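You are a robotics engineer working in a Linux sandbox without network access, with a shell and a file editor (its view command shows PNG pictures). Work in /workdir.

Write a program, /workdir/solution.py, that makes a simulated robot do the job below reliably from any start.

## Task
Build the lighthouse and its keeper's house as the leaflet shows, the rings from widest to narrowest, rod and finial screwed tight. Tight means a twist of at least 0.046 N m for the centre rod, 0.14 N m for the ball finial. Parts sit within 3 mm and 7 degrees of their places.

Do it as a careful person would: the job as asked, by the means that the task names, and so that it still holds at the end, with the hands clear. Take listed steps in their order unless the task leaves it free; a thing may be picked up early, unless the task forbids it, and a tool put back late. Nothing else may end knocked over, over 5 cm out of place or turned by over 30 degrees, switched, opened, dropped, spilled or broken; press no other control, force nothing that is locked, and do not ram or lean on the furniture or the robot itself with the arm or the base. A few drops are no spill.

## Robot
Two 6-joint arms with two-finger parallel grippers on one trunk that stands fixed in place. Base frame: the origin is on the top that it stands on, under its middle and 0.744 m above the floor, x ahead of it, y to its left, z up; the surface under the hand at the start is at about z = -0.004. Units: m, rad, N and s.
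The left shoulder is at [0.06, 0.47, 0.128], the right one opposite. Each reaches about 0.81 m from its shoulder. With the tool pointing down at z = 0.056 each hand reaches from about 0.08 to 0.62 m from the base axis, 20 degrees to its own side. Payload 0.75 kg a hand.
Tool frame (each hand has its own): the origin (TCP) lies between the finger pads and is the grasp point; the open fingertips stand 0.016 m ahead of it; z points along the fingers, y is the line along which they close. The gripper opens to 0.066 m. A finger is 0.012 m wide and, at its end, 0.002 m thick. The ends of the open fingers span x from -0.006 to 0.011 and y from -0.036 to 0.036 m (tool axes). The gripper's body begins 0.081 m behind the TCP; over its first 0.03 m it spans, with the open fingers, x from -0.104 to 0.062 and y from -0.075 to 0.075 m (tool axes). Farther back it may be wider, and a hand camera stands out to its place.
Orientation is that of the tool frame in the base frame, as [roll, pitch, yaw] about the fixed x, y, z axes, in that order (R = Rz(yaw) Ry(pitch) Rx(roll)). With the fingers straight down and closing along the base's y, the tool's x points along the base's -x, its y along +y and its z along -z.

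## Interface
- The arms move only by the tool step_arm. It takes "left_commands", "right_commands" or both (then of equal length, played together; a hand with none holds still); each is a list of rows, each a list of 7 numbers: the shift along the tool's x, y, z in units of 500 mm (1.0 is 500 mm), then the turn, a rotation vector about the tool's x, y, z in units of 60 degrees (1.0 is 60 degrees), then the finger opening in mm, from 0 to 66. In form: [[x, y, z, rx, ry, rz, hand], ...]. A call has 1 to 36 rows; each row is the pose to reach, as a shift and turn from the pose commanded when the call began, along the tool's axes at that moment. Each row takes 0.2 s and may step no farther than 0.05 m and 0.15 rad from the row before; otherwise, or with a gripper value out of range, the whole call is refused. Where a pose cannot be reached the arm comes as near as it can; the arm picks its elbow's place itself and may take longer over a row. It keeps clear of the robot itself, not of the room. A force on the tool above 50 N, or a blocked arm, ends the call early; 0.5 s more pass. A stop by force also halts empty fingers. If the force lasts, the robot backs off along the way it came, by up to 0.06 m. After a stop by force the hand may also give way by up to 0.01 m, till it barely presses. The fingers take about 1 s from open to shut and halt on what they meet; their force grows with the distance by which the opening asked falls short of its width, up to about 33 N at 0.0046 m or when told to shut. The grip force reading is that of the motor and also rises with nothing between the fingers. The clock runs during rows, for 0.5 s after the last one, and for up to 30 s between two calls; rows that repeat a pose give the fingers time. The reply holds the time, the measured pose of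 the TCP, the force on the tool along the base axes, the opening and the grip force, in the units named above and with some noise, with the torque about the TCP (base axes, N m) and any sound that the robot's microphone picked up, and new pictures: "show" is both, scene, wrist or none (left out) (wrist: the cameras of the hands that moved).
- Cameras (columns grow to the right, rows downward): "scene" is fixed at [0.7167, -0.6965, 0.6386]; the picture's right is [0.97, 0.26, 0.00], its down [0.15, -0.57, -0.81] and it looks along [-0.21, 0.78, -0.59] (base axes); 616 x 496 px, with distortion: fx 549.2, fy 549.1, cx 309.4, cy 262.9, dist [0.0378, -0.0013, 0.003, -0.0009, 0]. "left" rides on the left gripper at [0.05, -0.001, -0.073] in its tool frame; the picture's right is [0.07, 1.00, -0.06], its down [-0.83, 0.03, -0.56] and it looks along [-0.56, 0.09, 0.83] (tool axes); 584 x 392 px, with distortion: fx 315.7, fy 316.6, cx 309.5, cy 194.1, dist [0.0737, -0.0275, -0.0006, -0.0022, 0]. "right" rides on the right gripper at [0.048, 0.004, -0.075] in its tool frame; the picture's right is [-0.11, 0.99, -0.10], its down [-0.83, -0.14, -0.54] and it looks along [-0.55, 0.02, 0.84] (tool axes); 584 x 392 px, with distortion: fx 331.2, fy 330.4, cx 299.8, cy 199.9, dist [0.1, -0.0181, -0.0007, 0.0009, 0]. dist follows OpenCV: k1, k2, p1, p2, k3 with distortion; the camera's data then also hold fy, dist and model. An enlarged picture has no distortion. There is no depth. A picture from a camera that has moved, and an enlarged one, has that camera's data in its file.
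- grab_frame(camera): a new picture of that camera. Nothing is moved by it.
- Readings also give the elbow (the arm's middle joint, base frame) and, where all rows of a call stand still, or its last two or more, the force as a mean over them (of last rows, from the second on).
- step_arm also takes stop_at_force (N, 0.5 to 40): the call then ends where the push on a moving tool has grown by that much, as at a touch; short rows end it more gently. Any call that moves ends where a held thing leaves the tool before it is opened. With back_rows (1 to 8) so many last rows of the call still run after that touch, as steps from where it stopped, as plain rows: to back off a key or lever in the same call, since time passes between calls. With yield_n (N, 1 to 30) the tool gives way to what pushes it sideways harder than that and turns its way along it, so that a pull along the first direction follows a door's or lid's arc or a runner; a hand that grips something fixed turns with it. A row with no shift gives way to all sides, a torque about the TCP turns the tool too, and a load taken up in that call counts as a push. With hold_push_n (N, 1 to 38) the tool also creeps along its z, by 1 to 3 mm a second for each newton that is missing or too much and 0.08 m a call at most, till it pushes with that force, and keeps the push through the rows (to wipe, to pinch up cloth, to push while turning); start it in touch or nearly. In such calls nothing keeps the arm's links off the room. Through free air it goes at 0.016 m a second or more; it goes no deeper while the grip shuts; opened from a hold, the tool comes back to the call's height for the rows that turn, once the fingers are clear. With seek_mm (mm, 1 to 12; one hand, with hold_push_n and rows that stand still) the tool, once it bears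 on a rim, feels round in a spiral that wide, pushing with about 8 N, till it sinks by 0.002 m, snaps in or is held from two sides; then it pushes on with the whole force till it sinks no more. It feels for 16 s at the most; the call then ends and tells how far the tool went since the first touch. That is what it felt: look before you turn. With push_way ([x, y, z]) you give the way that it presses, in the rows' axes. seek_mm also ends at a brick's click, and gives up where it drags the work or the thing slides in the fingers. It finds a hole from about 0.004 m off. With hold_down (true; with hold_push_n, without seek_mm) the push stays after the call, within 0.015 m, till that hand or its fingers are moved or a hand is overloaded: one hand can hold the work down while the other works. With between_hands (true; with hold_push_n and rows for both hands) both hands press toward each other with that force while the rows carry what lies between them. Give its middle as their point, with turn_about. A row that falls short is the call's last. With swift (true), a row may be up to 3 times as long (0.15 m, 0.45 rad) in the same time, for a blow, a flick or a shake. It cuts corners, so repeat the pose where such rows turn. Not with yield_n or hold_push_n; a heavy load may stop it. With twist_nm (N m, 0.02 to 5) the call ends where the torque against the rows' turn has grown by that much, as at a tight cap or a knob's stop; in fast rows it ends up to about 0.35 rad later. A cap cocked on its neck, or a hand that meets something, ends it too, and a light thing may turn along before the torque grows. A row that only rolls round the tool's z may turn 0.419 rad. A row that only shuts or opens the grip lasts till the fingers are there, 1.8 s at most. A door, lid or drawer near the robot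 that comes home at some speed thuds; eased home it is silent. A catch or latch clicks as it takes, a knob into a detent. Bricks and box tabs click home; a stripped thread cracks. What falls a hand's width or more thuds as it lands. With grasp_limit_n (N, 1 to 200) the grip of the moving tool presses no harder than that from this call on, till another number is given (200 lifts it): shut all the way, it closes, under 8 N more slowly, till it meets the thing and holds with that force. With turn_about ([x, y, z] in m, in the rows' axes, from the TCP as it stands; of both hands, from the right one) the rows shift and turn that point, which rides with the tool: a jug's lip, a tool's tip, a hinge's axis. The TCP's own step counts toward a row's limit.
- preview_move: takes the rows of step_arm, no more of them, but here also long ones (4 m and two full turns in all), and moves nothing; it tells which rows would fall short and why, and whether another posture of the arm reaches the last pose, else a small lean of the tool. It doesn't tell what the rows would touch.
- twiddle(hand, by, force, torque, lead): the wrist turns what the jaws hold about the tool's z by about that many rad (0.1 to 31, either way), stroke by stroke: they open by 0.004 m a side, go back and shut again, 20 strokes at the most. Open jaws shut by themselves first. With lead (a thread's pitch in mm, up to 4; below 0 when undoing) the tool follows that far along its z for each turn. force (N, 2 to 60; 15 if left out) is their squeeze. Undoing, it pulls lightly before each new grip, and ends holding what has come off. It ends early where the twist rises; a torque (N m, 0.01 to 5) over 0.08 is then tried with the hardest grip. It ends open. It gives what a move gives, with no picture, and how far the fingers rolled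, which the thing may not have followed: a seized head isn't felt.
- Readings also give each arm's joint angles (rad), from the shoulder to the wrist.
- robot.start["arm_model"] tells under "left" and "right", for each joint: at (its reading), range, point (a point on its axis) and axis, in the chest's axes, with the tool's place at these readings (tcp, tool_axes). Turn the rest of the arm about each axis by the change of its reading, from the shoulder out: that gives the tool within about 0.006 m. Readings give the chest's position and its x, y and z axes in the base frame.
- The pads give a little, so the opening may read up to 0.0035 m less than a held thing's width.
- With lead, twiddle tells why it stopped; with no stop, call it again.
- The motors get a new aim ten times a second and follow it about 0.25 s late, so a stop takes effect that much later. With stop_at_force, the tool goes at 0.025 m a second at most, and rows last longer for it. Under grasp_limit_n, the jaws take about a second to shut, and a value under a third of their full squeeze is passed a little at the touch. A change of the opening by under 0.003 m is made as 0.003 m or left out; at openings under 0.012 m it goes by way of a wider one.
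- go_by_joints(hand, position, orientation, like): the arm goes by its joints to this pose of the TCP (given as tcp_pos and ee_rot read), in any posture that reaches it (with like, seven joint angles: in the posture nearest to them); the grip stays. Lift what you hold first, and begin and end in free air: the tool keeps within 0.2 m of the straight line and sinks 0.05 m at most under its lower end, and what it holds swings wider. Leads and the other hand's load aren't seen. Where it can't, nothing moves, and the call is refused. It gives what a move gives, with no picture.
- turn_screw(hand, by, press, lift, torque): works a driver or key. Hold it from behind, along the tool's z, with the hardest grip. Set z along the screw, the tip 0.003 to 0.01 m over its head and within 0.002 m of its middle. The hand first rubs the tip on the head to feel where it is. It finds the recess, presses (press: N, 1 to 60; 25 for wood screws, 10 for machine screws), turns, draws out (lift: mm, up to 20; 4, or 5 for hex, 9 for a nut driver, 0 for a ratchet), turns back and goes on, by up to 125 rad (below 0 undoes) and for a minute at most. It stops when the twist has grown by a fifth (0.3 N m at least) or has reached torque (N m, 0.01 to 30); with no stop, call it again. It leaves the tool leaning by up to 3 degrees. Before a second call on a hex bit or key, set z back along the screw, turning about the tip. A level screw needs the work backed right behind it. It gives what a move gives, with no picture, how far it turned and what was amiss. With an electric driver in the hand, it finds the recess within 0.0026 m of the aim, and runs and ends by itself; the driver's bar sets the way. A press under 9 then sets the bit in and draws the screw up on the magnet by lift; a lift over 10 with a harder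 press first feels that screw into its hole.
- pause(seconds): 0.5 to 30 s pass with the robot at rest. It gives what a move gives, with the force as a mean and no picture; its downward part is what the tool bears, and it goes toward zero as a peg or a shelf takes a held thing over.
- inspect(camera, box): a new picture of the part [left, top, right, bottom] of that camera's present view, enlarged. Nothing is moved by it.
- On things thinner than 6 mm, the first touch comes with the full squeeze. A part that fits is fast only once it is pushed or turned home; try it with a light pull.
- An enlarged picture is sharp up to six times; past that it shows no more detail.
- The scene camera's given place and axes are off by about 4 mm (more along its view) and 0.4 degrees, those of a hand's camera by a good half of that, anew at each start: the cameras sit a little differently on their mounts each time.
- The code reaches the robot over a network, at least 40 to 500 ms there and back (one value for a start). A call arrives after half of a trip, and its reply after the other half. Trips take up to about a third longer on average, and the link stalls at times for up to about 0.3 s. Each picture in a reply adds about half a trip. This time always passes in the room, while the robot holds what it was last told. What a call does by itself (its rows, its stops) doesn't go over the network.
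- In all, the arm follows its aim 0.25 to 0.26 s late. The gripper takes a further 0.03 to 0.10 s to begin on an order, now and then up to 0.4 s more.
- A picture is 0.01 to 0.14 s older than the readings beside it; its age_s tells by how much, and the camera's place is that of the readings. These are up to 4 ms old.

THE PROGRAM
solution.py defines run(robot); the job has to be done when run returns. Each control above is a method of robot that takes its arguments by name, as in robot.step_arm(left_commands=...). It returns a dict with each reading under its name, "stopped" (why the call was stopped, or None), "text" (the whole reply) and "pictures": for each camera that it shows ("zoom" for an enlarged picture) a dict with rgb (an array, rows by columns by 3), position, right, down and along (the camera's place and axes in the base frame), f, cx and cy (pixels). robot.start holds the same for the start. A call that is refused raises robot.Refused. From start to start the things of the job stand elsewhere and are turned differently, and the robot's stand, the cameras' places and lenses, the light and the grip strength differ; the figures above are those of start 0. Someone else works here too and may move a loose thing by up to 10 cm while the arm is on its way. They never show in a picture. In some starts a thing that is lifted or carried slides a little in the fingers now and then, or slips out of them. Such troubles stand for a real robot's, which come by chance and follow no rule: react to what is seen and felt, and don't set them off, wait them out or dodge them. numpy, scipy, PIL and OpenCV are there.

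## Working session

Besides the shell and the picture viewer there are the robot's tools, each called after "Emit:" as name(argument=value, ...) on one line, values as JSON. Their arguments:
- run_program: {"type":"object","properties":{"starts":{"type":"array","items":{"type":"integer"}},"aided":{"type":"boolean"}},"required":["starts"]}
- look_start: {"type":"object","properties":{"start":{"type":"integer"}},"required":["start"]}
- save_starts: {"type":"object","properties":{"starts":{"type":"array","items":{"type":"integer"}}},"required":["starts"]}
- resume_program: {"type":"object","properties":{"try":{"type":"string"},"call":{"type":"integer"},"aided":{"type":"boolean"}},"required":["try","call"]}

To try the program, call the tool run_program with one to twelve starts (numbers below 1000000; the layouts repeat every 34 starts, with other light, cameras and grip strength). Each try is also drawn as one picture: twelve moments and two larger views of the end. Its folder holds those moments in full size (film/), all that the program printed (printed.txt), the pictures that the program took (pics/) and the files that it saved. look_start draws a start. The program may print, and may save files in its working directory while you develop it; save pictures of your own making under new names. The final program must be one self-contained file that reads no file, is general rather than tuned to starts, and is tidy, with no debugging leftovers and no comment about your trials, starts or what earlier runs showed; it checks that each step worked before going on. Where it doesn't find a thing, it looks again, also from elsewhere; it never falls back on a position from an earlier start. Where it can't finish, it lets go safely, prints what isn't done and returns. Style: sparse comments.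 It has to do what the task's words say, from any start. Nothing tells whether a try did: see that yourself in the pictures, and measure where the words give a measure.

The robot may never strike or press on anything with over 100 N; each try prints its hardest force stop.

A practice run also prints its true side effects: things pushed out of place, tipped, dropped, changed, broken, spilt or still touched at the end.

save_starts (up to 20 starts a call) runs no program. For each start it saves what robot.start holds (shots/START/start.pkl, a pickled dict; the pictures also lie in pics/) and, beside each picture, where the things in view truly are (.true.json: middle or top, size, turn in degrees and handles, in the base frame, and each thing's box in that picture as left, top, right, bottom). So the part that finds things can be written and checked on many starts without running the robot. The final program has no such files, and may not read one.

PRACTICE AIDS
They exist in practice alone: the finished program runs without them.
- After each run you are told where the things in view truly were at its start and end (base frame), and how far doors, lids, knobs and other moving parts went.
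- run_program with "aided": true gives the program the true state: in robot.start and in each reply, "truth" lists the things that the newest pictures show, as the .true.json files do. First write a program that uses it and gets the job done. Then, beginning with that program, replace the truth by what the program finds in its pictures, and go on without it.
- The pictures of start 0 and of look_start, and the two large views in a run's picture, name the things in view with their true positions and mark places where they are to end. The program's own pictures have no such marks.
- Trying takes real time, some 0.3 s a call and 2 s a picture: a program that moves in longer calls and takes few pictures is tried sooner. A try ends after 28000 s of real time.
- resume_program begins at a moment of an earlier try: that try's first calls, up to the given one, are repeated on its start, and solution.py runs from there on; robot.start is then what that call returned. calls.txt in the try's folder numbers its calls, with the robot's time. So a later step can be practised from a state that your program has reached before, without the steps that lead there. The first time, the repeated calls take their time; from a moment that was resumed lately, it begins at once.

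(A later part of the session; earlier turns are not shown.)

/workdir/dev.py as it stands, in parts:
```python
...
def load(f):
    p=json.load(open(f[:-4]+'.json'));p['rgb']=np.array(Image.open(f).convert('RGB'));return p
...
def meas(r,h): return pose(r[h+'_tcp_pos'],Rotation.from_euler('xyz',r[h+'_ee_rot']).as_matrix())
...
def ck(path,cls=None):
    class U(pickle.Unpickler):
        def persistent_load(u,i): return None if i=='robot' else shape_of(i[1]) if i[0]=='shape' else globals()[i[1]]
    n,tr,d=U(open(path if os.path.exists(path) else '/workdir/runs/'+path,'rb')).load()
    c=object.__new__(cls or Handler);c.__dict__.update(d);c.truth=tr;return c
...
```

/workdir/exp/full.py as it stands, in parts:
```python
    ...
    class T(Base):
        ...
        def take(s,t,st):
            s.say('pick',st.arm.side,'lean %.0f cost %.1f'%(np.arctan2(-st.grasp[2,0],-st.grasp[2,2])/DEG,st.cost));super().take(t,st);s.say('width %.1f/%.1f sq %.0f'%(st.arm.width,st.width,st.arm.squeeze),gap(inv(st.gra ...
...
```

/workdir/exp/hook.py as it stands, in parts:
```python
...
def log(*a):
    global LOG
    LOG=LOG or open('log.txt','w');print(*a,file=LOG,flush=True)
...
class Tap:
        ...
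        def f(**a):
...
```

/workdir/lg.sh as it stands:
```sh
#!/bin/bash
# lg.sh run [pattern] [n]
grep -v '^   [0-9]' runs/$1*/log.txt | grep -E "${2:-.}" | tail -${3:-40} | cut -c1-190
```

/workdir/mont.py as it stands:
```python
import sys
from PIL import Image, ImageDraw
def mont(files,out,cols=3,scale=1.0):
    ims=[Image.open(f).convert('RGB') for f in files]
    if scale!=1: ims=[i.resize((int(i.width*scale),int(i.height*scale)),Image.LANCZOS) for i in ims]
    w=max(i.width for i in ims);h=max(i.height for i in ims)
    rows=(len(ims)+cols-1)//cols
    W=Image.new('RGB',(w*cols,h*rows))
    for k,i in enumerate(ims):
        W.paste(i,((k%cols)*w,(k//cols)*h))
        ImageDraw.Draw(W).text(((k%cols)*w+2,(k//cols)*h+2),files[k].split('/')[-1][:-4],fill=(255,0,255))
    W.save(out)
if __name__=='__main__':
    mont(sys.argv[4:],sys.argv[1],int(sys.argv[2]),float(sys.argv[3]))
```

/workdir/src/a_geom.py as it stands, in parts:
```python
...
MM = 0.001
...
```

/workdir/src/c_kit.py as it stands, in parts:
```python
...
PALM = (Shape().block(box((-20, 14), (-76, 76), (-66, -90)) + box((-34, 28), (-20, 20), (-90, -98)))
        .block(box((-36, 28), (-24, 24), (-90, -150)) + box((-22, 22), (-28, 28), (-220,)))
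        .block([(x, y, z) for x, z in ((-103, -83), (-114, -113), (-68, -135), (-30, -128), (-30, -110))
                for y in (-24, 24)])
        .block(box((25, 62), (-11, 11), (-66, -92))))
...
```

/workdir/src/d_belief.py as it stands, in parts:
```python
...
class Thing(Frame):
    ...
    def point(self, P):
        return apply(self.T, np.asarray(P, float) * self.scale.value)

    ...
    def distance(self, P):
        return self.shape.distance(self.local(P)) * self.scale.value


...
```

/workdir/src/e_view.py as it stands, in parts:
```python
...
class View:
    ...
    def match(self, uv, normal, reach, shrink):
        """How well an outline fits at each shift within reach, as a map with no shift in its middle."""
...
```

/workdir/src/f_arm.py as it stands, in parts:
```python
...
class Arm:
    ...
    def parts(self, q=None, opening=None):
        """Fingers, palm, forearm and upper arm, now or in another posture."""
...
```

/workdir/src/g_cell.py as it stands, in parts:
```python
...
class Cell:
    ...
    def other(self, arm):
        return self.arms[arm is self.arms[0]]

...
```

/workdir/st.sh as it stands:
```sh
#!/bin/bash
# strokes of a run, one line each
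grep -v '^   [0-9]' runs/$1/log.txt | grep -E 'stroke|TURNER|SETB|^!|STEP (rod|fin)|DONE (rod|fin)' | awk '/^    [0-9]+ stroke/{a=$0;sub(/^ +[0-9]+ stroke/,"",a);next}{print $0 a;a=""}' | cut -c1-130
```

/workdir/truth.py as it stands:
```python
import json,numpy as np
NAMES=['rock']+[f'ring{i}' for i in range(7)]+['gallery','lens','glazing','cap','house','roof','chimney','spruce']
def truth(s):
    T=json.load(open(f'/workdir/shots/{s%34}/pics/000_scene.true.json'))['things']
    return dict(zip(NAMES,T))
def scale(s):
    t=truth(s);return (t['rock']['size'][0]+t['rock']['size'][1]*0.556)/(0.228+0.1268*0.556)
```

```bash
cd /workdir && R=runs/027_start116; python3 mont.py v/a.png 3 0.62 $R/L1141r.jpg $R/L1147l.jpg $R/L1149l.jpg $R/L1152l.jpg $R/L1159s.jpg $R/L1160l.jpg; cat > /tmp/a.py <<'E'
from dev import *
L=pickle.load(open('runs/027_start116/log.pkl','rb'))['log']
for n,k,r in L:
    if 1139<n<1158 or 1062<n<1090: print(n,*[f"{h[0]} {(np.array(r[h+'_tcp_pos'])/MM).round(1)} F{np.array(r[h+'_contact_force']).round(0)}" for h in('left','right')],'tz',r['left_ft_torque'][2],'w %.1f'%(r['left_width']/MM),r['left_finger_force'])
E
./py /tmp/a.py
```

```text
1063 l [424.  100.  249.2] F[-14.  26. -11.] r [460.4 -21.1  32. ] F[-6. -7. 18.] tz -0.27 w 36.6 0.0
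1065 l [420.8  97.4 249.3] F[ 17. -29.   9.] r [460.4 -21.1  32. ] F[-8. -6. 17.] tz 0.27 w 36.6 0.1
1066 l [420.3  97.3 249.9] F[ -4.  14. -10.] r [460.2 -20.8  32. ] F[-8. -6. 18.] tz -0.19 w 20.5 5.0
1067 l [423.8 101.6 236.2] F[-25.  16.  -3.] r [460.1 -20.8  31.9] F[-7. -6. 17.] tz 0.29 w 20.5 7.8
1068 l [422.2 100.1 236. ] F[-18.  10.  -6.] r [460.1 -20.8  31.9] F[-8. -6. 18.] tz 0.04 w 36.6 0.0
1071 l [423.2  99.5 249.1] F[-14.  26. -11.] r [460.1 -20.8  31.9] F[-8. -5. 17.] tz -0.27 w 36.6 0.0
1072 l [423.2  99.5 249.2] F[-15.  26. -12.] r [460.1 -20.8  31.9] F[-7. -6. 17.] tz -0.29 w 36.6 0.0
1074 l [419.2  96.3 250.1] F[ 15. -26.   8.] r [460.1 -20.8  31.9] F[-7. -5. 16.] tz 0.26 w 36.6 0.0
1075 l [419.3  96.5 250.2] F[ 13. -25.   9.] r [460.1 -20.8  31.9] F[-8. -6. 17.] tz 0.07 w 19.8 33.1
1076 l [424.6 102.6 239.4] F[-23.  17.  -1.] r [460.  -20.7  31.9] F[-7. -6. 18.] tz 0.43 w 19.5 33.4
1077 l [422.   99.3 236. ] F[-21.  14.  -9.] r [460.  -20.7  31.9] F[-7. -6. 18.] tz 0.23 w 36.3 0.0
1080 l [424.7  99.1 247.8] F[-15.  26. -12.] r [460.  -20.7  31.9] F[-6. -4. 17.] tz -0.25 w 36.3 0.0
1081 l [424.9  98.9 248.3] F[-16.  25. -12.] r [460.  -20.7  31.9] F[-8. -5. 17.] tz -0.23 w 36.3 0.1
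1083 l [422.3  97.7 249.3] F[ 16. -29.  10.] r [460.  -20.7  31.9] F[-7. -6. 17.] tz 0.28 w 36.3 0.1
1084 l [421.6  97.9 249.4] F[ 16. -28.  10.] r [460.  -20.7  31.9] F[-6. -6. 18.] tz 0.28 w 19.8 33.0
1085 l [419.1  95.8 246.6] F[ 6. -4.  4.] r [451.1 -12.4  32.2] F[-5. -5.  2.] tz -0.09 w 0.0 22.8
1086 l [418.9  95.4 246.8] F[ 1. -1.  3.] r [451.1 -12.4  32.2] F[-6. -4.  2.] tz -0.07 w 13.9 0.1
1087 l [408.8 118.1 312.6] F[ 0. -2. -9.] r [451.1 -12.4  32.2] F[-5. -4.  0.] tz 0.06 w 13.9 0.0
1088 l [408.8 118.1 312.6] F[-0. -1. -9.] r [460.2 -32.4 109.4] F[14. 11. -3.] tz 0.07 w 13.9 0.0
1140 l [278.8 517.4 321.3] F[-7.  0. -7.] r [447.1  -6.   37.6] F[-16. -14.   1.] tz -0.09 w 13.9 0.0
1142 l [278.8 517.4 321.3] F[-7. -0. -7.] r [446.5  -6.9  32.3] F[ 7.  3. 10.] tz -0.09 w 13.9 0.0
1143 l [278.8 517.4 321.3] F[-7.  0. -7.] r [446.7  -6.9  31.9] F[ 8.  3. 20.] tz -0.07 w 13.9 0.0
1144 l [406.3 113.2 268.3] F[-14.  15. -11.] r [446.8  -6.7  31.9] F[ 6.  5. 20.] tz 0.02 w 36.9 0.3
1146 l [405.4 111.8 245.4] F[ 22. -22.  13.] r [446.8  -6.7  31.9] F[ 7.  4. 21.] tz -0.04 w 36.9 0.1
1148 l [404.7 118.8 245. ] F[ 14. -15.   6.] r [446.8  -6.6  31.9] F[ 8.  4. 20.] tz 0.03 w 36.9 0.1
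1150 l [404.4 116.1 241.4] F[-18.  18. -12.] r [446.8  -6.5  31.9] F[ 6.  4. 19.] tz -0.06 w 36.9 0.1
1151 l [400.5 117.6 246. ] F[ 19. -21.  11.] r [446.7  -6.4  31.9] F[ 6.  4. 20.] tz -0.04 w 36.9 0.0
1153 l [402.2 120.1 242.7] F[-15.  14.  -9.] r [446.7  -6.4  31.9] F[ 7.  4. 20.] tz 0.07 w 36.9 0.1
1154 l [403.1 119.8 241.8] F[ 1. -2.  5.] r [446.7  -6.4  31.9] F[ 5.  4. 20.] tz 0.06 w 20.8 5.0
1155 l [403.  108.5 240.7] F[-5.  6. -4.] r [436.7   2.5  32.4] F[-4. -3. -1.] tz -0.01 w 0.0 4.7
1156 l [404.4 110.1 240.9] F[ 2. -2.  2.] r [436.7   2.5  32.4] F[-4. -3. -0.] tz 0.01 w 13.9 0.1
1157 l [401.2 112.3 293.2] F[ 2. -2.  5.] r [436.7   2.5  32.4] F[-5. -3. -0.] tz -0.02 w 13.9 0.1
```

View /workdir/v/a.png

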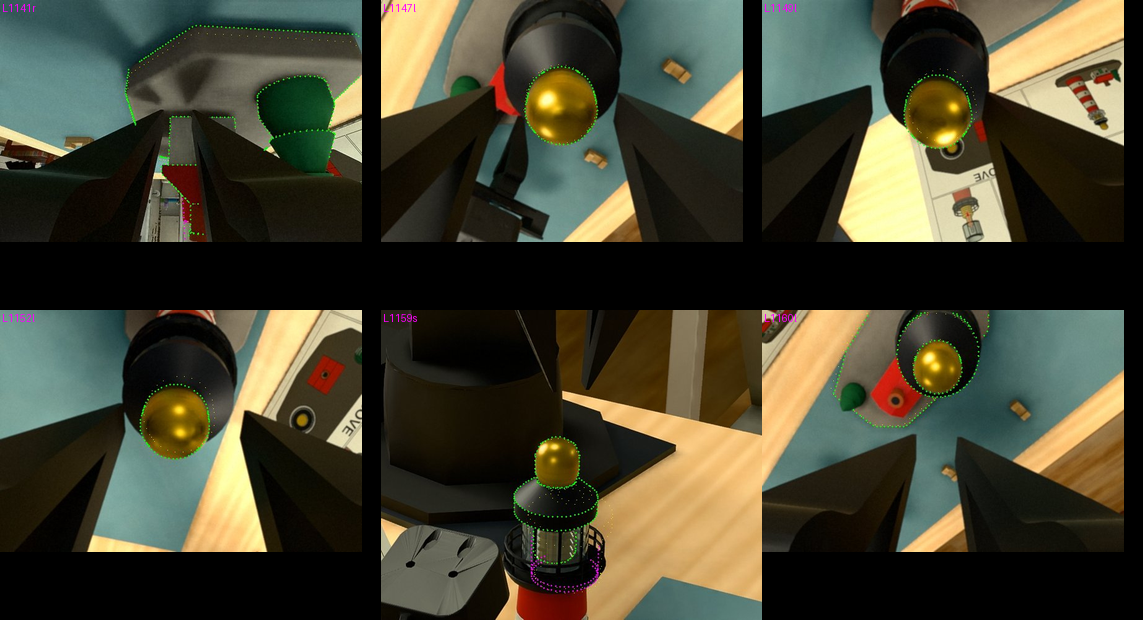

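```bash
cd /workdir && cat >> dev.py <<'E'
def readings(run): return {n:r for n,_,r in pickle.load(open(f'/workdir/runs/{run}/log.pkl','rb'))['log']}
def before(run,n): return ck(max([f for f in glob.glob(f'/workdir/runs/{run}/ck*.pkl') if int(f.split('/ck')[-1][:-4])<=n],key=lambda f:int(f.split('/ck')[-1][:-4])),Builder)
def gaps(c,arm,q=None,lim=0.04):
    o=[]
    for p in arm.parts(q)+([arm.held] if arm.held and q is None else []):
        for t in list(c.things.values())+c.other(arm).parts()+[c.other(arm).trunk]:
            d=p.distance(t.point(t.shape.skin)).min()
            if d<lim and t is not arm.held and t.name!='mat': o.append(f'{p.name}-{t.name} {d/MM:.0f}')
    return o
E
cat > /tmp/a.py <<'E'
from dev import *
run='027_start118';c=before(run,1148);R=readings(run)
for n in range(1138,1160):
    if n in R:
        for a in c.arms: a.take(R[n])
        a=c.arms[0];print(n,a.q,a.force.round(),gaps(c,a)[-4:] and [g for g in gaps(c,a,lim=0.06) if 'fingers-' not in g], 'palm-forearm %.0f'%(a.parts()[2].distance(a.parts()[1].point(PALM.hulls[2].points)).min()/MM))
E
./py /tmp/a.py | cut -c1-250; ./lg.sh 027_start115 . 400 | awk '/STEP finial/{f=1} f' | head -42 | cut -c1-110
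```

```text
1140 [ 1.07  0.77  0.65 -0.96  1.41  1.24] [-13.  24.  -7.] ['left forearm-leaflet 22', 'left upper arm-leaflet 25'] palm-forearm 34
1142 [ 1.06  0.67  0.83 -0.96  1.26  1.25] [ 13. -27.   4.] ['left forearm-leaflet 45', 'left upper arm-leaflet 57'] palm-forearm 40
1143 [ 1.05  0.66  0.85 -0.96  1.26  1.25] [ 15. -25.   5.] ['left forearm-leaflet 46', 'left upper arm-leaflet 59'] palm-forearm 40
1144 [ 0.53  0.76  0.68  1.04  1.39 -1.35] [-20.   7.  -0.] ['left palm-finial 59'] palm-forearm 34
1145 [ 0.52  0.77  0.68  1.04  1.39 -1.35] [-24.  13.  -8.] [] palm-forearm 34
1148 [ 1.08  0.87  0.44 -0.98  1.54  1.2 ] [-14.  28.  -7.] ['left forearm-leaflet 7', 'left upper arm-leaflet -4'] palm-forearm 38
1150 [ 1.07  0.74  0.71 -0.97  1.38  1.25] [ 12. -25.   4.] ['left forearm-leaflet 31', 'left upper arm-leaflet 37'] palm-forearm 33
1151 [ 1.07  0.73  0.72 -0.96  1.38  1.26] [  5. -12.   0.] ['left forearm-leaflet 32', 'left upper arm-leaflet 38'] palm-forearm 33
1152 [ 0.54  0.67  0.85  1.04  1.28 -1.35] [-22.   6.   0.] [] palm-forearm 39
1153 [ 0.53  0.66  0.85  1.04  1.27 -1.36] [ 1. -1.  4.] [] palm-forearm 39
1156 [ 0.48  0.64  0.74  1.02  1.38 -1.27] [-0. -1. -8.] [] palm-forearm 34
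1157 [ 0.48  0.64  0.74  1.02  1.38 -1.27] [-1. -1. -6.] [] palm-forearm 34
#718 t1600 r3545 STEP finial
#718 t1600 r3545 pick left lean 30 cost 0.7
#721 t1616 r3554 SETBACK lost sight of the finial < step take take
#723 t1623 r3558 STEP finial
#734 t1632 r3571 survey scene 1 missing []
#734 t1632 r3572 pick left lean 52 cost 0.7
#736 t1643 r3577 SETBACK lost sight of the finial < step take take
#738 t1650 r3581 STEP finial
#749 t1658 r3594 survey scene 1 missing []
#749 t1658 r3596 pick left lean 58 cost 0.8
#756 t1680 r3621 width 20.0/21.7 sq 16 [-0.9 -0.   0.5  0.5 -0.   0. ]
    763 thread [19.4 -5.7 49.7] tilt 2.5 rock [385.4  57.5] 103.0 [-11.5   6.3  -4.3]
    766 thread [-0.3 -0.2 11.7] tilt 0.3 rock [385.4  57.5] 103.0 [1.6 0.8 5.7]
    769 thread [-0.7 -0.8 11.5] tilt 1.2 rock [385.5  57.3] 103.0 [ 7.3 -1.6 13.2]
    773 thread [ 0.6 -0.  12.2] tilt 0.2 rock [385.5  57.3] 103.0 [-0.5  2.7  4.3]
    776 thread [-0.9  0.  11.5] tilt 1.2 rock [385.5  57.2] 103.0 [ 5.   0.8 11.6]
    780 thread [ 0.8 -0.7 11.6] tilt 1.1 rock [385.5  57.1] 103.1 [-13.8   5.7  -4.8]
    783 thread [ 1.1 -0.1 12.7] tilt 0.4 rock [385.5  57.1] 103.1 [-13.9   5.5  -4.6]
    786 thread [-0.3 -0.9 12.6] tilt 0.5 rock [385.6  57.1] 103.1 [-12.    5.9  -4.6]
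    789 thread [ 2.2  0.2 14.1] tilt 6.9 rock [385.6  57. ] 103.2 [ 2.2 -0.8 -6.2]
    792 thread [-0.5  1.6 11.5] tilt 4.9 rock [385.5  57.1] 103.2 [ 2.2 -1.3  4.8]
    795 thread [-0.9  0.6 10.3] tilt 1.2 rock [385.5  56.9] 103.2 [-6.6  4.4  4.2]
    799 thread [-0.4 -0.6 13.4] tilt 5.4 rock [385.6  56.9] 103.2 [-11.9   6.   -5.5]
    802 thread [ 0.5  0.3 12.5] tilt 1.2 rock [385.6  56.9] 103.2 [ 0.1 -0.8  4. ]
    805 thread [ 0.4  0.8 10.9] tilt 0.8 rock [385.5  56.8] 103.2 [-5.5  5.8  6.4]
    809 thread [ 1.6 -0.6 12.2] tilt 0.5 rock [384.9  55.1] 103.4 [-13.8   5.3  -5. ]
    812 thread [ 0.1  0.1 14. ] tilt 0.9 rock [385.  55.] 103.5 [ 1.1  0.6 -6. ]
    815 thread [-4.2  2.4 11.7] tilt 4.2 rock [385.  55.] 103.6 [2.4 0.9 8.9]
#816 t1759 r3903 SETBACK the finial does not go on < step fit thread
#826 t1778 r3934 let go drop 0
#833 t1791 r3965 STEP finial
#833 t1791 r3968 pick left lean -42 cost 1.2
#845 t1826 r3999 width 20.0/21.7 sq 18 [ 0.  -0.1  0.8 -0.   0.1  0.4]
    852 thread [15.7 -4.5 64.1] tilt 1.5 rock [384.3  54.8] 103.0 [ 1.  -1.  -6.7]
    855 thread [-1.4  0.8 12.8] tilt 0.5 rock [384.3  55.1] 102.8 [ 1.8 -0.3  5.8]
    858 thread [-0.3  0.2 12.5] tilt 0.4 rock [384.3  55.3] 102.8 [-12.    6.2  -7.1]
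    861 thread [-1.7 -0.1 11.3] tilt 1.6 rock [384.2  55.1] 102.7 [ 8.8 -1.9 17. ]
    865 thread [ 0.7 -0.4 12.1] tilt 0.2 rock [384.4  55.4] 102.9 [-12.7   7.3  -6.7]
    868 thread [ 0.2 -1.  12.3] tilt 0.2 rock [384.7  55.4] 103.2 [-12.3   8.1  -6.3]
    871 thread [ 2.3  1.8 13.1] tilt 5.1 rock [384.5  55.2] 103.1 [12.7 -6.3  1.2]
    874 thread [ 0.4 -0.1 13.4] tilt 0.9 rock [384.4  55. ] 102.9 [ 2.3 -0.7  5.7]
    877 thread [-0.6 -0.4 12.6] tilt 1.8 rock [384.3  54.9] 102.8 [ 5.5 -2.  14.1]
```

```bash
cd /workdir && R=runs/027_start115; awk '/STEP finial/{f=1} /^#757/{f=0} f' $R/log.txt | head -24 | grep '^   ' | cut -c1-100; python3 mont.py v/a.png 4 0.55 $(ls $R/L07{19,20,21,36,51,52,53,54,55,58,60,65,66,68,69}* 2>/dev/null | head -12)
```

```text
   721l finial   NO sh0.00 n84 su0 d[-0.   0.  -0.1  0.   0.   0. ] 
   736l finial   NO sh0.44 n98 su2 d[ 1.8  1.7 -0.8  0.2 -0.2 -2.5] 
   751l finial   sh0.50 n91 su5 d[-4.  -3.1 -3.8 -0.7  1.1  2.8] 
   753l finial   sh0.50 n125 su3 d[-0.7 -0.4 -1.1 -0.6  0.8  0.4] 
   755l finial   sh0.59 n134 su2 d[-0.4 -0.1 -0.3  0.1  0.  -0.1] 
   758l finial   sh0.55 n100 su1 d[ 0.3  0.1 -0.9 -0.8  0.9 -0.6] 
   760l finial   sh0.72 n101 su3 d[-0.4 -0.3 -0.2 -0.   2.2 -0. ] 
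   762r cap      sh0.93 n127 su0 d[ 0.5 -0.4 -0.1  0.  -0.  -0.1] err[-7.5 -7.1  2.8] tilt 0.1/0
   762r finial   sh0.59 n36 su1 d[-0.3  0.8  1.1 -0.3 -0.4  0. ] 
   762r glazing  sh0.65 n21 su1 d[ 0.2  0.5  0.1  0.  -0.1  0. ] err[-8.1 -7.   2. ] tilt 0.3/0
   762r rod      sh0.93 n15 su1 d[ 0.  -0.   0.1 -0.   0.2 -0. ] 
   762r lens     NO sh0.35 n8 su0 d[-0.  -0.1  0.1  0.   0.  -0. ] err[-7.7 -6.7  2.4] tilt 0.3/0
   763l finial   sh0.67 n60 su1 d[ 0.1  0.  -0.1  0.7  0.1 -0. ] 
```

View /workdir/v/a.png

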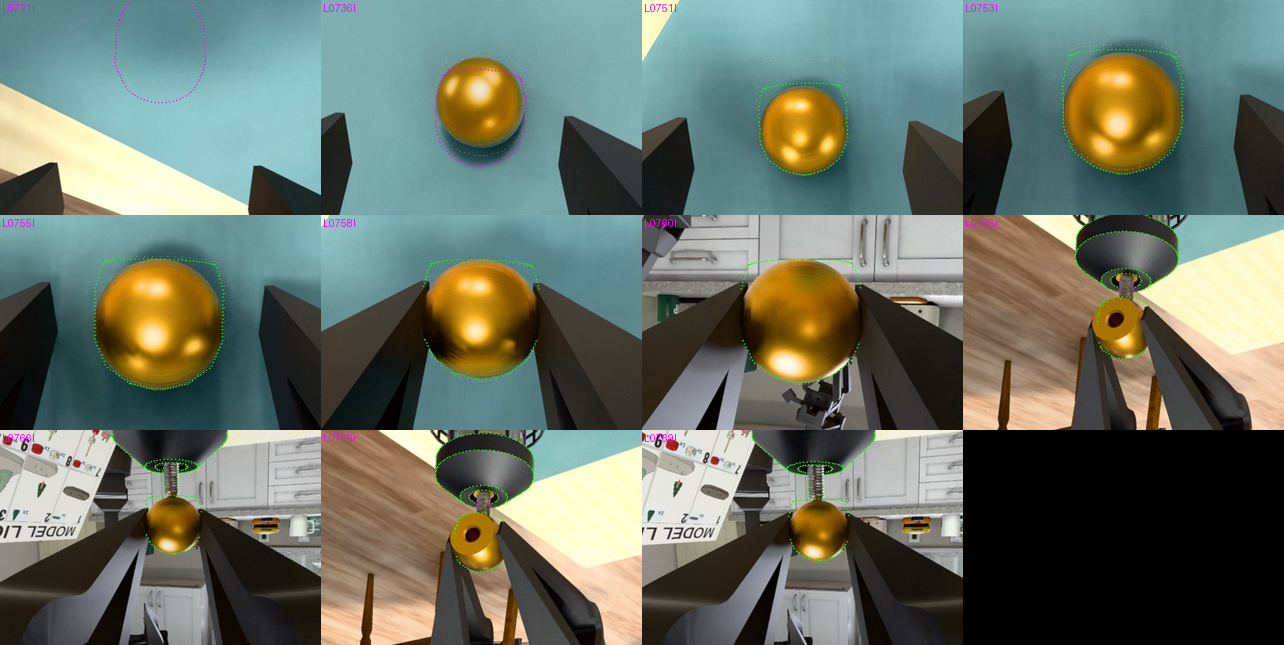

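```bash
cd /workdir && ./st.sh 027_start118 | awk '/STEP fin/{f=1} f' | awk 'NR<4||NR>9' | cut -c1-100 | sed 's/ r[0-9]* / /;s/ t[0-9]* / /;s/tilt [0-9.]* //'; for s in 117 119 120 121; do ./st.sh 027_start$s | grep -B1 -E 'stroke 200|^!' | cut -c1-100| sed 's/ r[0-9]* / /;s/ t[0-9]* / /;s/tilt [0-9.]* //' | grep -v '^--'; echo; done
```

```text
#861 STEP finial
#912 TURNER left 120 lean 60 brace [ 5.3 -0.6 21.7]
#920 stroke 8 tz 0.29 [-0.1 -0.1  5.8] rock [473.6 -35.6] 72.3 
#976 stroke 8 tz 0.27 [-0.2 -0.2  4. ] rock [474.1 -34.9] 70.1 
#976 SETBACK the finial has moved out of reach < step screw stroke stroke sweep sweep
#978 STEP finial
#993 TURNER left 120 lean 60 brace [-6.5 -4.8 17.7]
#1001 stroke 8 tz 0.41 [ 0.  -0.2  3.7] rock [475.8 -34.8] 70.7 
#1009 stroke 8 tz 0.30 [ 0.  -0.1  3.4] rock [476.2 -34.8] 70.5 
#1017 stroke 8 tz 0.37 [ 0.  -0.   2.9] rock [475.9 -34.5] 70.4 
#1025 stroke 8 tz 0.37 [0.2 0.  2.5] rock [475.9 -34.3] 70.0 
#1033 stroke 8 tz 0.34 [0.3 0.  2.1] rock [475.7 -34.2] 69.6 
#1041 stroke 8 tz 0.31 [0.3 0.  1.8] rock [475.4 -34.1] 69.2 
#1049 stroke 8 tz 0.34 [0.4 0.1 1.5] rock [474.7 -33.8] 68.5 
#1057 stroke 8 tz 0.24 [0.4 0.1 1.3] rock [475.3 -33.9] 69.0 
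#1065 stroke 8 tz 0.35 [0.5 0.  1. ] rock [474.7 -33.6] 67.9 
#1073 stroke 8 tz 0.31 [0.4 0.1 0.7] rock [473.5 -33. ] 66.6 
#1081 stroke 8 tz 0.34 [0.4 0.1 0.4] rock [472.7 -32.6] 65.4 
#1089 stroke 8 tz 0.39 [0.4 0.1 0.2] rock [472.3 -32.2] 63.7 
#1089 SETBACK the finial has moved out of reach < step screw stroke stroke sweep sweep
#1091 STEP finial
#1106 TURNER left 120 lean 60 brace [-6.5 -4.7 18.6]
#1106 SETBACK the finial has moved out of reach < step screw stroke stroke sweep sweep
#1108 STEP finial
#1123 TURNER left 120 lean 60 brace [ 3.2 -1.2 20.8]
#1131 stroke 8 tz 0.36 [0.3 0.  0.1] rock [479.7 -33.8] 70.1 
#1139 stroke 8 tz 0.34 [ 0.5  0.3 -0. ] rock [478.8 -32.7] 70.7 
#1147 stroke 8 tz 0.42 [0.3 0.5 0. ] rock [480.1 -32. ] 75.7 
!   [1148 step_arm]  the left forearm leant on something, up to 8 N
!   [1150 step_arm]  the left forearm leant on something, up to 14 N
#1155 stroke 200 tz 0.57 [ 0.4  0.5 -0. ] rock [481.1 -31.3] 79.8 
#1155 SETBACK the finial has moved out of reach < step screw stroke stroke sweep sweep
#1157 STEP finial
#1170 SETBACK the finial has moved out of reach < step screw __init__ __init__ sweep swe
#1172 STEP finial
#1187 TURNER left 120 lean 60 brace [ 6.9  0.9 22.8]
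#1195 stroke 8 tz 0.36 [ 0.3  0.2 -0.1] rock [473.9 -27.8] 75.2 
#1203 stroke 8 tz 0.40 [ 0.6  0.1 -0.1] rock [468.9 -25.8] 75.8 
#1211 stroke 8 tz 0.42 [0.7 0.1 0. ] rock [465.5 -24.3] 77.4 
#1219 stroke 200 tz 0.64 [ 0.6  0.2 -0.1] rock [462.4 -21.4] 79.2 
#1227 stroke 200 tz 0.52 [ 0.8  0.1 -0.1] rock [462.2 -20.9] 87.6 
#1231 DONE finial [-0. -0.  0.] rock [458.6 -20.6] 83.8
#457 stroke 8 tz 0.28 [ 0.7  0.1 -0. ] rock [441.2  -0. ] 99.3 
#464 stroke 200 tz 0.33 [ 0.6  0.1 -0.1] rock [441.2  -0.1] 99.3 
#471 stroke 200 tz 0.41 [ 0.6  0.2 -0.2] rock [441.1  -0. ] 99.2 
#476 DONE rod [-0.  0.  0.] rock [441.1   0.1] 99.3
!   [486 step_arm] stopped in row 6 (right hand): the held thing left the tool; the commanded pose i
#1090 stroke 8 tz 0.33 [-0.6  0.7 -0.5] rock [436.1   5.6] 101.1 
#1097 stroke 200 tz 0.54 [-0.7  0.8 -0.4] rock [436.    5.4] 101.4 
!   [1102 step_arm] stopped in row 32 (left hand): the held thing left the tool; the commanded pose 
#1135 stroke 8 tz 0.35 [ 0.1 -0.2 -0.2] rock [429.5   8.9] 100.5 
#1142 stroke 200 tz 0.47 [-0.  -0.1 -0.3] rock [430.1   9.2] 100.4 
#1149 stroke 200 tz 0.46 [-0.1 -0.1 -0.4] rock [430.1   9.2] 100.5 

#392 stroke 8 tz 0.32 [ 2.  -0.5  1. ] rock [432.3  53.8] 89.5 
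#400 stroke 200 tz 0.32 [ 1.9 -0.4  0.9] rock [432.2  53.9] 89.6 
#408 stroke 200 tz 0.38 [ 1.9 -0.4  0.9] rock [432.3  53.9] 89.5 
#987 stroke 8 tz 0.29 [-1.1  1.1 -0.2] rock [431.5  56.9] 91.2 
#995 stroke 200 tz 0.38 [-1.2  1.1 -0.1] rock [431.9  57.4] 91.1 
!   [1001 step_arm] stopped in row 33 (left hand): the held thing left the tool; the commanded pose 
#1037 stroke 8 tz 0.32 [ 0.7 -0.2 -0.4] rock [427.7  57.3] 92.9 
!   [1042 step_arm] stopped in row 20 (left hand): the held thing left the tool; the commanded pose 
#1096 stroke 8 tz 0.19 [-0.9  0.7 -2.4] rock [415.1  64.3] 92.3 
#1104 stroke 200 tz 0.25 [-0.9  0.7 -2.4] rock [415.1  64.5] 92.3 
#1113 stroke 200 tz 0.36 [-0.9  0.7 -2.5] rock [415.5  64.6] 92.3 

#513 stroke 8 tz 0.46 [-0.1 -0.9  1.7] rock [426.1  35.2] 87.0 
#522 stroke 200 tz 0.44 [-0.1 -0.8  1.6] rock [426.2  35.2] 87.0 
#531 stroke 200 tz 0.41 [-0.  -0.7  1.5] rock [426.2  35.3] 87.0 
#1144 stroke 8 tz 0.44 [-0.6 -0.5 -0.6] rock [424.3  38.2] 87.0 
#1154 stroke 200 tz 0.54 [-0.5 -0.4 -0.6] rock [424.7  38.5] 87.3 
#1163 stroke 200 tz 0.42 [-0.4 -0.1 -0.4] rock [428.8  40.4] 85.9 

#482 stroke 8 tz 0.29 [0.8 0.1 0.2] rock [474.9  66.4] 97.8 
#489 stroke 200 tz 0.35 [0.7 0.2 0. ] rock [475.1  66.5] 97.6 
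#496 stroke 200 tz 0.35 [ 0.6  0.2 -0.1] rock [475.1  66.6] 97.6 
#1145 stroke 8 tz 0.31 [-0.6  0.6 -0.4] rock [475.   70.9] 98.9 
#1152 stroke 200 tz 0.44 [-0.7  0.6 -0.3] rock [475.3  71.4] 98.9 
#1160 stroke 200 tz 0.58 [-0.8  0.7 -0.4] rock [475.1  74.6] 98.8 
```

```bash
cd /workdir && cat > /tmp/a.py <<'E'
from dev import *
import re
for s in (114,116,117,118,119,120,121):
    run=f'027_start{s}';R=readings(run);o=[]
    for l in open(f'runs/{run}/log.txt'):
        m=re.match(r'#(\d+) .*TURNER (\w+) \d+ lean (\d+)',l)
        if m: side=m[2];o.append(f'|L{m[3]}')
        if 'STEP ring 1' in l: o.append('\n   fin')
        m=re.match(r'#(\d+) \S+ \S+ stroke (\d+)',l)
        if m:
            ns=[n for n in R if n<=int(m[1])];r=R[ns[-2]];T=meas(r,side)
            o.append(('H' if m[2]=='200' else '')+'%.0f'%(100*T[:3,2]@r[side+'_ft_torque']))
    print(s,*o)
E
./py /tmp/a.py
```

```text
114 |L0 -3 -0 -2 -0 -3 -7 -3 -6 -9 -11 -10 -10 H-19 
   fin |L20 -6 -2 -9 -1 -6 -2 -6 -3 -6 -8 -5 -9 -9 -1 -16 -12 -16 -10 -11 -11 -14 H-38 H-32
116 |L50 -9 -7 -0 5 -1 -1 -7 7 |L0 -5 -11 -8 H-20 
   fin |L50 6 -6 -1 |L40 -6 2 -8 -2 -5 -1 2 -1 -8 -12 -7 H-19 |L30 -5 -7 |L0 |L0 |L0 |L0 |L0 -16 |L0 -18 |L0
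117 |L40 -1 -6 -6 -4 -2 -6 -2 -5 -4 -3 -5 -1 -2 -4 1 -7 -6 -6 -7 -9 -4 H-1 H-5 
   fin 
   fin |L50 -4 -5 -9 -6 -1 0 -5 -2 -7 -5 -6 -5 -4 -13 -10 -7 -12 -10 H-18 |L40 -4 -8 H-28 H-22
118 |L50 1 2 -4 4 0 2 5 3 3 0 1 -3 -0 5 1 -5 2 1 -6 7 -1 1 -3 -1 -2 H-6 H-7 H-6 
   fin |L60 -1 1 1 1 3 1 1 2 |L60 2 4 1 2 0 0 2 -1 9 1 1 -0 |L60 |L60 -0 8 -8 H-16 |L60 5 -7 -8 H-16 H-11
119 |L30 -5 -8 -3 -5 -10 -4 -8 -6 -6 -1 -7 -19 -13 H-16 H-14 
   fin |L50 -1 -5 -4 -8 -6 -11 -6 -10 -7 -3 -4 -6 -10 -5 H-6 |L40 -2 -6 |L10 -9 -9 -6 -11 H-20 H-28
120 |L50 -5 -10 -6 -4 -7 -3 -9 -13 -3 -2 -5 -4 -12 -12 -9 -4 -6 -8 -16 H-18 H-15 
   fin |L60 6 4 8 0 7 7 2 4 -1 -3 -8 -8 1 |L50 -11 -18 H-26 H-9
121 |L40 -7 -4 -8 -7 -5 -10 -3 -4 -3 2 -5 -7 -8 -10 -4 -8 -3 -11 -9 -12 -5 -10 -8 H-7 H-20 
   fin |L50 -8 -11 -6 -7 -7 -3 -4 -8 -4 -7 -8 -2 -6 -5 -4 -16 -5 -3 1 -11 H-15 H-25
```

```bash
cd /workdir && for p in "115 no.clear" "117 no.clear" "119 no.clear" "121 sits.badly" "114 thud"; do set -- $p; grep -v '^   [0-9]' runs/027_start$1/log.txt | grep -B3 -A2 -m1 "$2" | cut -c1-120; echo; done; grep -h 'let go drop' runs/027_*/log.txt | awk '{print $NF}' | sort -n | uniq -c | tr '\n' ';'; grep -v '^   [0-9]' runs/027_start114/log.txt | awk '/STEP chimney/{f=1} /DONE chim/{f=0} f' | cut -c1-60
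```

```text
#139 t245 r284 DONE house [-0.  0. -0.] rock [395.3  55.8] 98.3
#139 t245 r284 STEP roof
#139 t245 r284 pick right lean 30 cost 1.4
#139 t245 r285 SETBACK no clear way for the left arm < step take take park travel
#141 t253 r288 STEP roof
#141 t253 r288 pick right lean -30 cost 0.6

#776 t1637 r3394 DONE gallery [-0. -0.  0.] rock [440.8  -0.1] 99.4
#776 t1637 r3394 STEP lens
#776 t1637 r3394 pick left lean 42 cost 0.9
#777 t1647 r3403 SETBACK no clear way for the left arm < step take take travel
#779 t1657 r3408 STEP lens
#779 t1657 r3409 pick left lean 30 cost 1.0

#449 t831 r2062 STEP ring 2
#449 t831 r2064 pick left lean 30 cost 0.9
#458 t862 r2089 width 48.7/50.0 sq 16 [-0.2 -0.1 -0.7  0.2  0.  -0.1]
#460 t864 r2093 SETBACK no clear way for the left arm < step fit carry travel
#469 t884 r2117 let go drop 0
#475 t894 r2127 STEP ring 2

#670 t1408 r3902 STEP ring 5
#670 t1408 r3907 pick right lean 58 cost 1.0
#678 t1433 r3928 width 40.1/42.8 sq 16 [-0.3  0.1 -0.2 -0.2 -0.   0.2]
#680 t1436 r3931 SETBACK the ring 5 sits badly in the hand < step fit carry
#689 t1451 r3953 let go drop 0
#694 t1460 r3962 STEP ring 5

    532 thread [ -0.4  -0.6 223.5] tilt 0.2 rock [450.   80.4] 117.8 [-12.2 -24.4  -8.8]
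    536 thread [ -0.7  -0.2 197. ] tilt 0.2 rock [449.9  80.3] 117.9 [12.5 28.1  4.9]
#537 t1060 r2720 let go drop 113
!   [538 step_arm]  heard: thud
    540 sits [ 0.3  0.8 -1.1] tilt 1.0 rock [449.9  80. ] 118.4 
#540 t1066 r2727 DONE ring 1 [0. 0. 0.] rock [449.9  80. ] 118.4

      2 -1;    118 0;      6 22;      2 23;      3 44;      5 45;      1 46;      4 66;      4 67;      2 68;      2 70;      1 113;#163 t241 r285 STEP chimney
#163 t241 r286 pick left lean 30 cost 0.7
#171 t262 r300 width 13.7/16.1 sq 20 [ 0.9  0.  -1.1 -0.1  0
    178 thread [13.9 -2.9 57.6] tilt 0.6 rock [454.8  75.2] 
    181 thread [ 0.3 -0.6  9.5] tilt 0.5 rock [454.9  75.1] 
    184 thread [-1.5 -0.2  6.5] tilt 0.5 rock [455.2  74.9] 
    188 thread [ 0.5 -1.1 11.7] tilt 1.5 rock [454.8  74.9] 
    191 thread [ 0.3 -0.3 12.1] tilt 0.6 rock [454.8  74.9] 
    194 thread [-1.  -0.8  6.3] tilt 0.3 rock [455.2  74.7] 
    198 thread [-0.1  0.1 10.1] tilt 0.3 rock [454.9  74.8] 
    201 thread [-1.9  0.3  6.5] tilt 1.3 rock [455.1  74.6] 
    205 thread [-0.6 -0.9 11.7] tilt 1.0 rock [454.9  74.7] 
    208 thread [-0.1 -0.9 10.5] tilt 0.2 rock [454.9  74.6] 
    211 thread [ 0.1 -1.  10.7] tilt 0.3 rock [454.9  74.7] 
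    215 thread [ 0.3  0.9 10.6] tilt 0.1 rock [455.   75.1] 
    218 thread [-0.7 -0.6 12.8] tilt 0.4 rock [454.9  74.9] 
    222 thread [-0.8 -0.6  6.2] tilt 0.6 rock [455.1  75. ] 
    227 thread [ 0.3 -0.6 10.8] tilt 0.1 rock [455.   75.1] 
    231 thread [-0.7  0.4  5.8] tilt 0.7 rock [455.1  74.9] 
#232 t322 r390 SETBACK the chimney does not go on < step fit
#240 t337 r408 let go drop 0
#247 t348 r416 STEP chimney
#247 t348 r417 pick left lean 18 cost 0.6
#255 t366 r430 width 13.7/16.1 sq 25 [ 0.4  0.  -0.6  0.   0
    262 thread [ 7.5  2.5 61.4] tilt 0.3 rock [454.9  74.7] 
    265 thread [0.8 1.3 9.5] tilt 0.2 rock [455.   74.7] 115
    268 thread [ 0.3  0.6 10.5] tilt 0.4 rock [455.   74.7] 
    271 thread [-0.7 -0.5  5.8] tilt 1.1 rock [455.   74.4] 
    275 thread [-0.1 -1.3 11.7] tilt 0.8 rock [454.9  74.4] 
    278 thread [-0.8  0.8 11.4] tilt 0.1 rock [454.9  74.4] 
    281 thread [-0.2 -1.1 11.3] tilt 0.1 rock [454.9  74.5] 
    284 thread [-0.5  0.2 10. ] tilt 0.2 rock [454.9  74.4] 
    287 thread [-0.5 -0.1  5.1] tilt 6.2 rock [454.9  74.3] 
    292 press_home [ 0.8  0.1 -0.3] tilt 0.2 rock [454.7  75
    296 press_home [ 0.8 -0.1 -0.3] tilt 0.2 rock [454.7  75
#296 t407 r506 let go drop 0
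    301 sits [ 0.7  0.1 -0.2] tilt 0.1 rock [454.7  75.2] 11
```

```bash
cd /workdir; ls; wc -l src/*.py; cat build.sh
```

```text
__pycache__
build.sh
cal_views.pkl
calib.py
dev.py
ed.py
exp
kin.py
layouts.pkl
lg.sh
lint.py
models.py
mont.py
obs_hand.pkl
obs_rock.pkl
obs_scene.pkl
old
pano
par.json
pics
py
resume.txt
runs
shots
solution.py
src
st.sh
start0
t1.py
t10.py
t11.py
t12.py
t2.py
t3.py
t4.py
t5.py
t6.py
t7.py
t8.py
t9.py
truth.py
v
   171 src/a_geom.py
   129 src/b_shape.py
   112 src/c_kit.py
   128 src/d_belief.py
   232 src/e_view.py
    92 src/e_zfind.py
   197 src/f_arm.py
   192 src/g_cell.py
   201 src/h_plan.py
   180 src/i_find.py
   142 src/j_hand.py
   206 src/k_fit.py
    87 src/l_job.py
  2069 total
#!/bin/bash
cat src/[a-y]_*.py "${@:-src/z_run.py}" > solution.py; python3 -m py_compile solution.py
```

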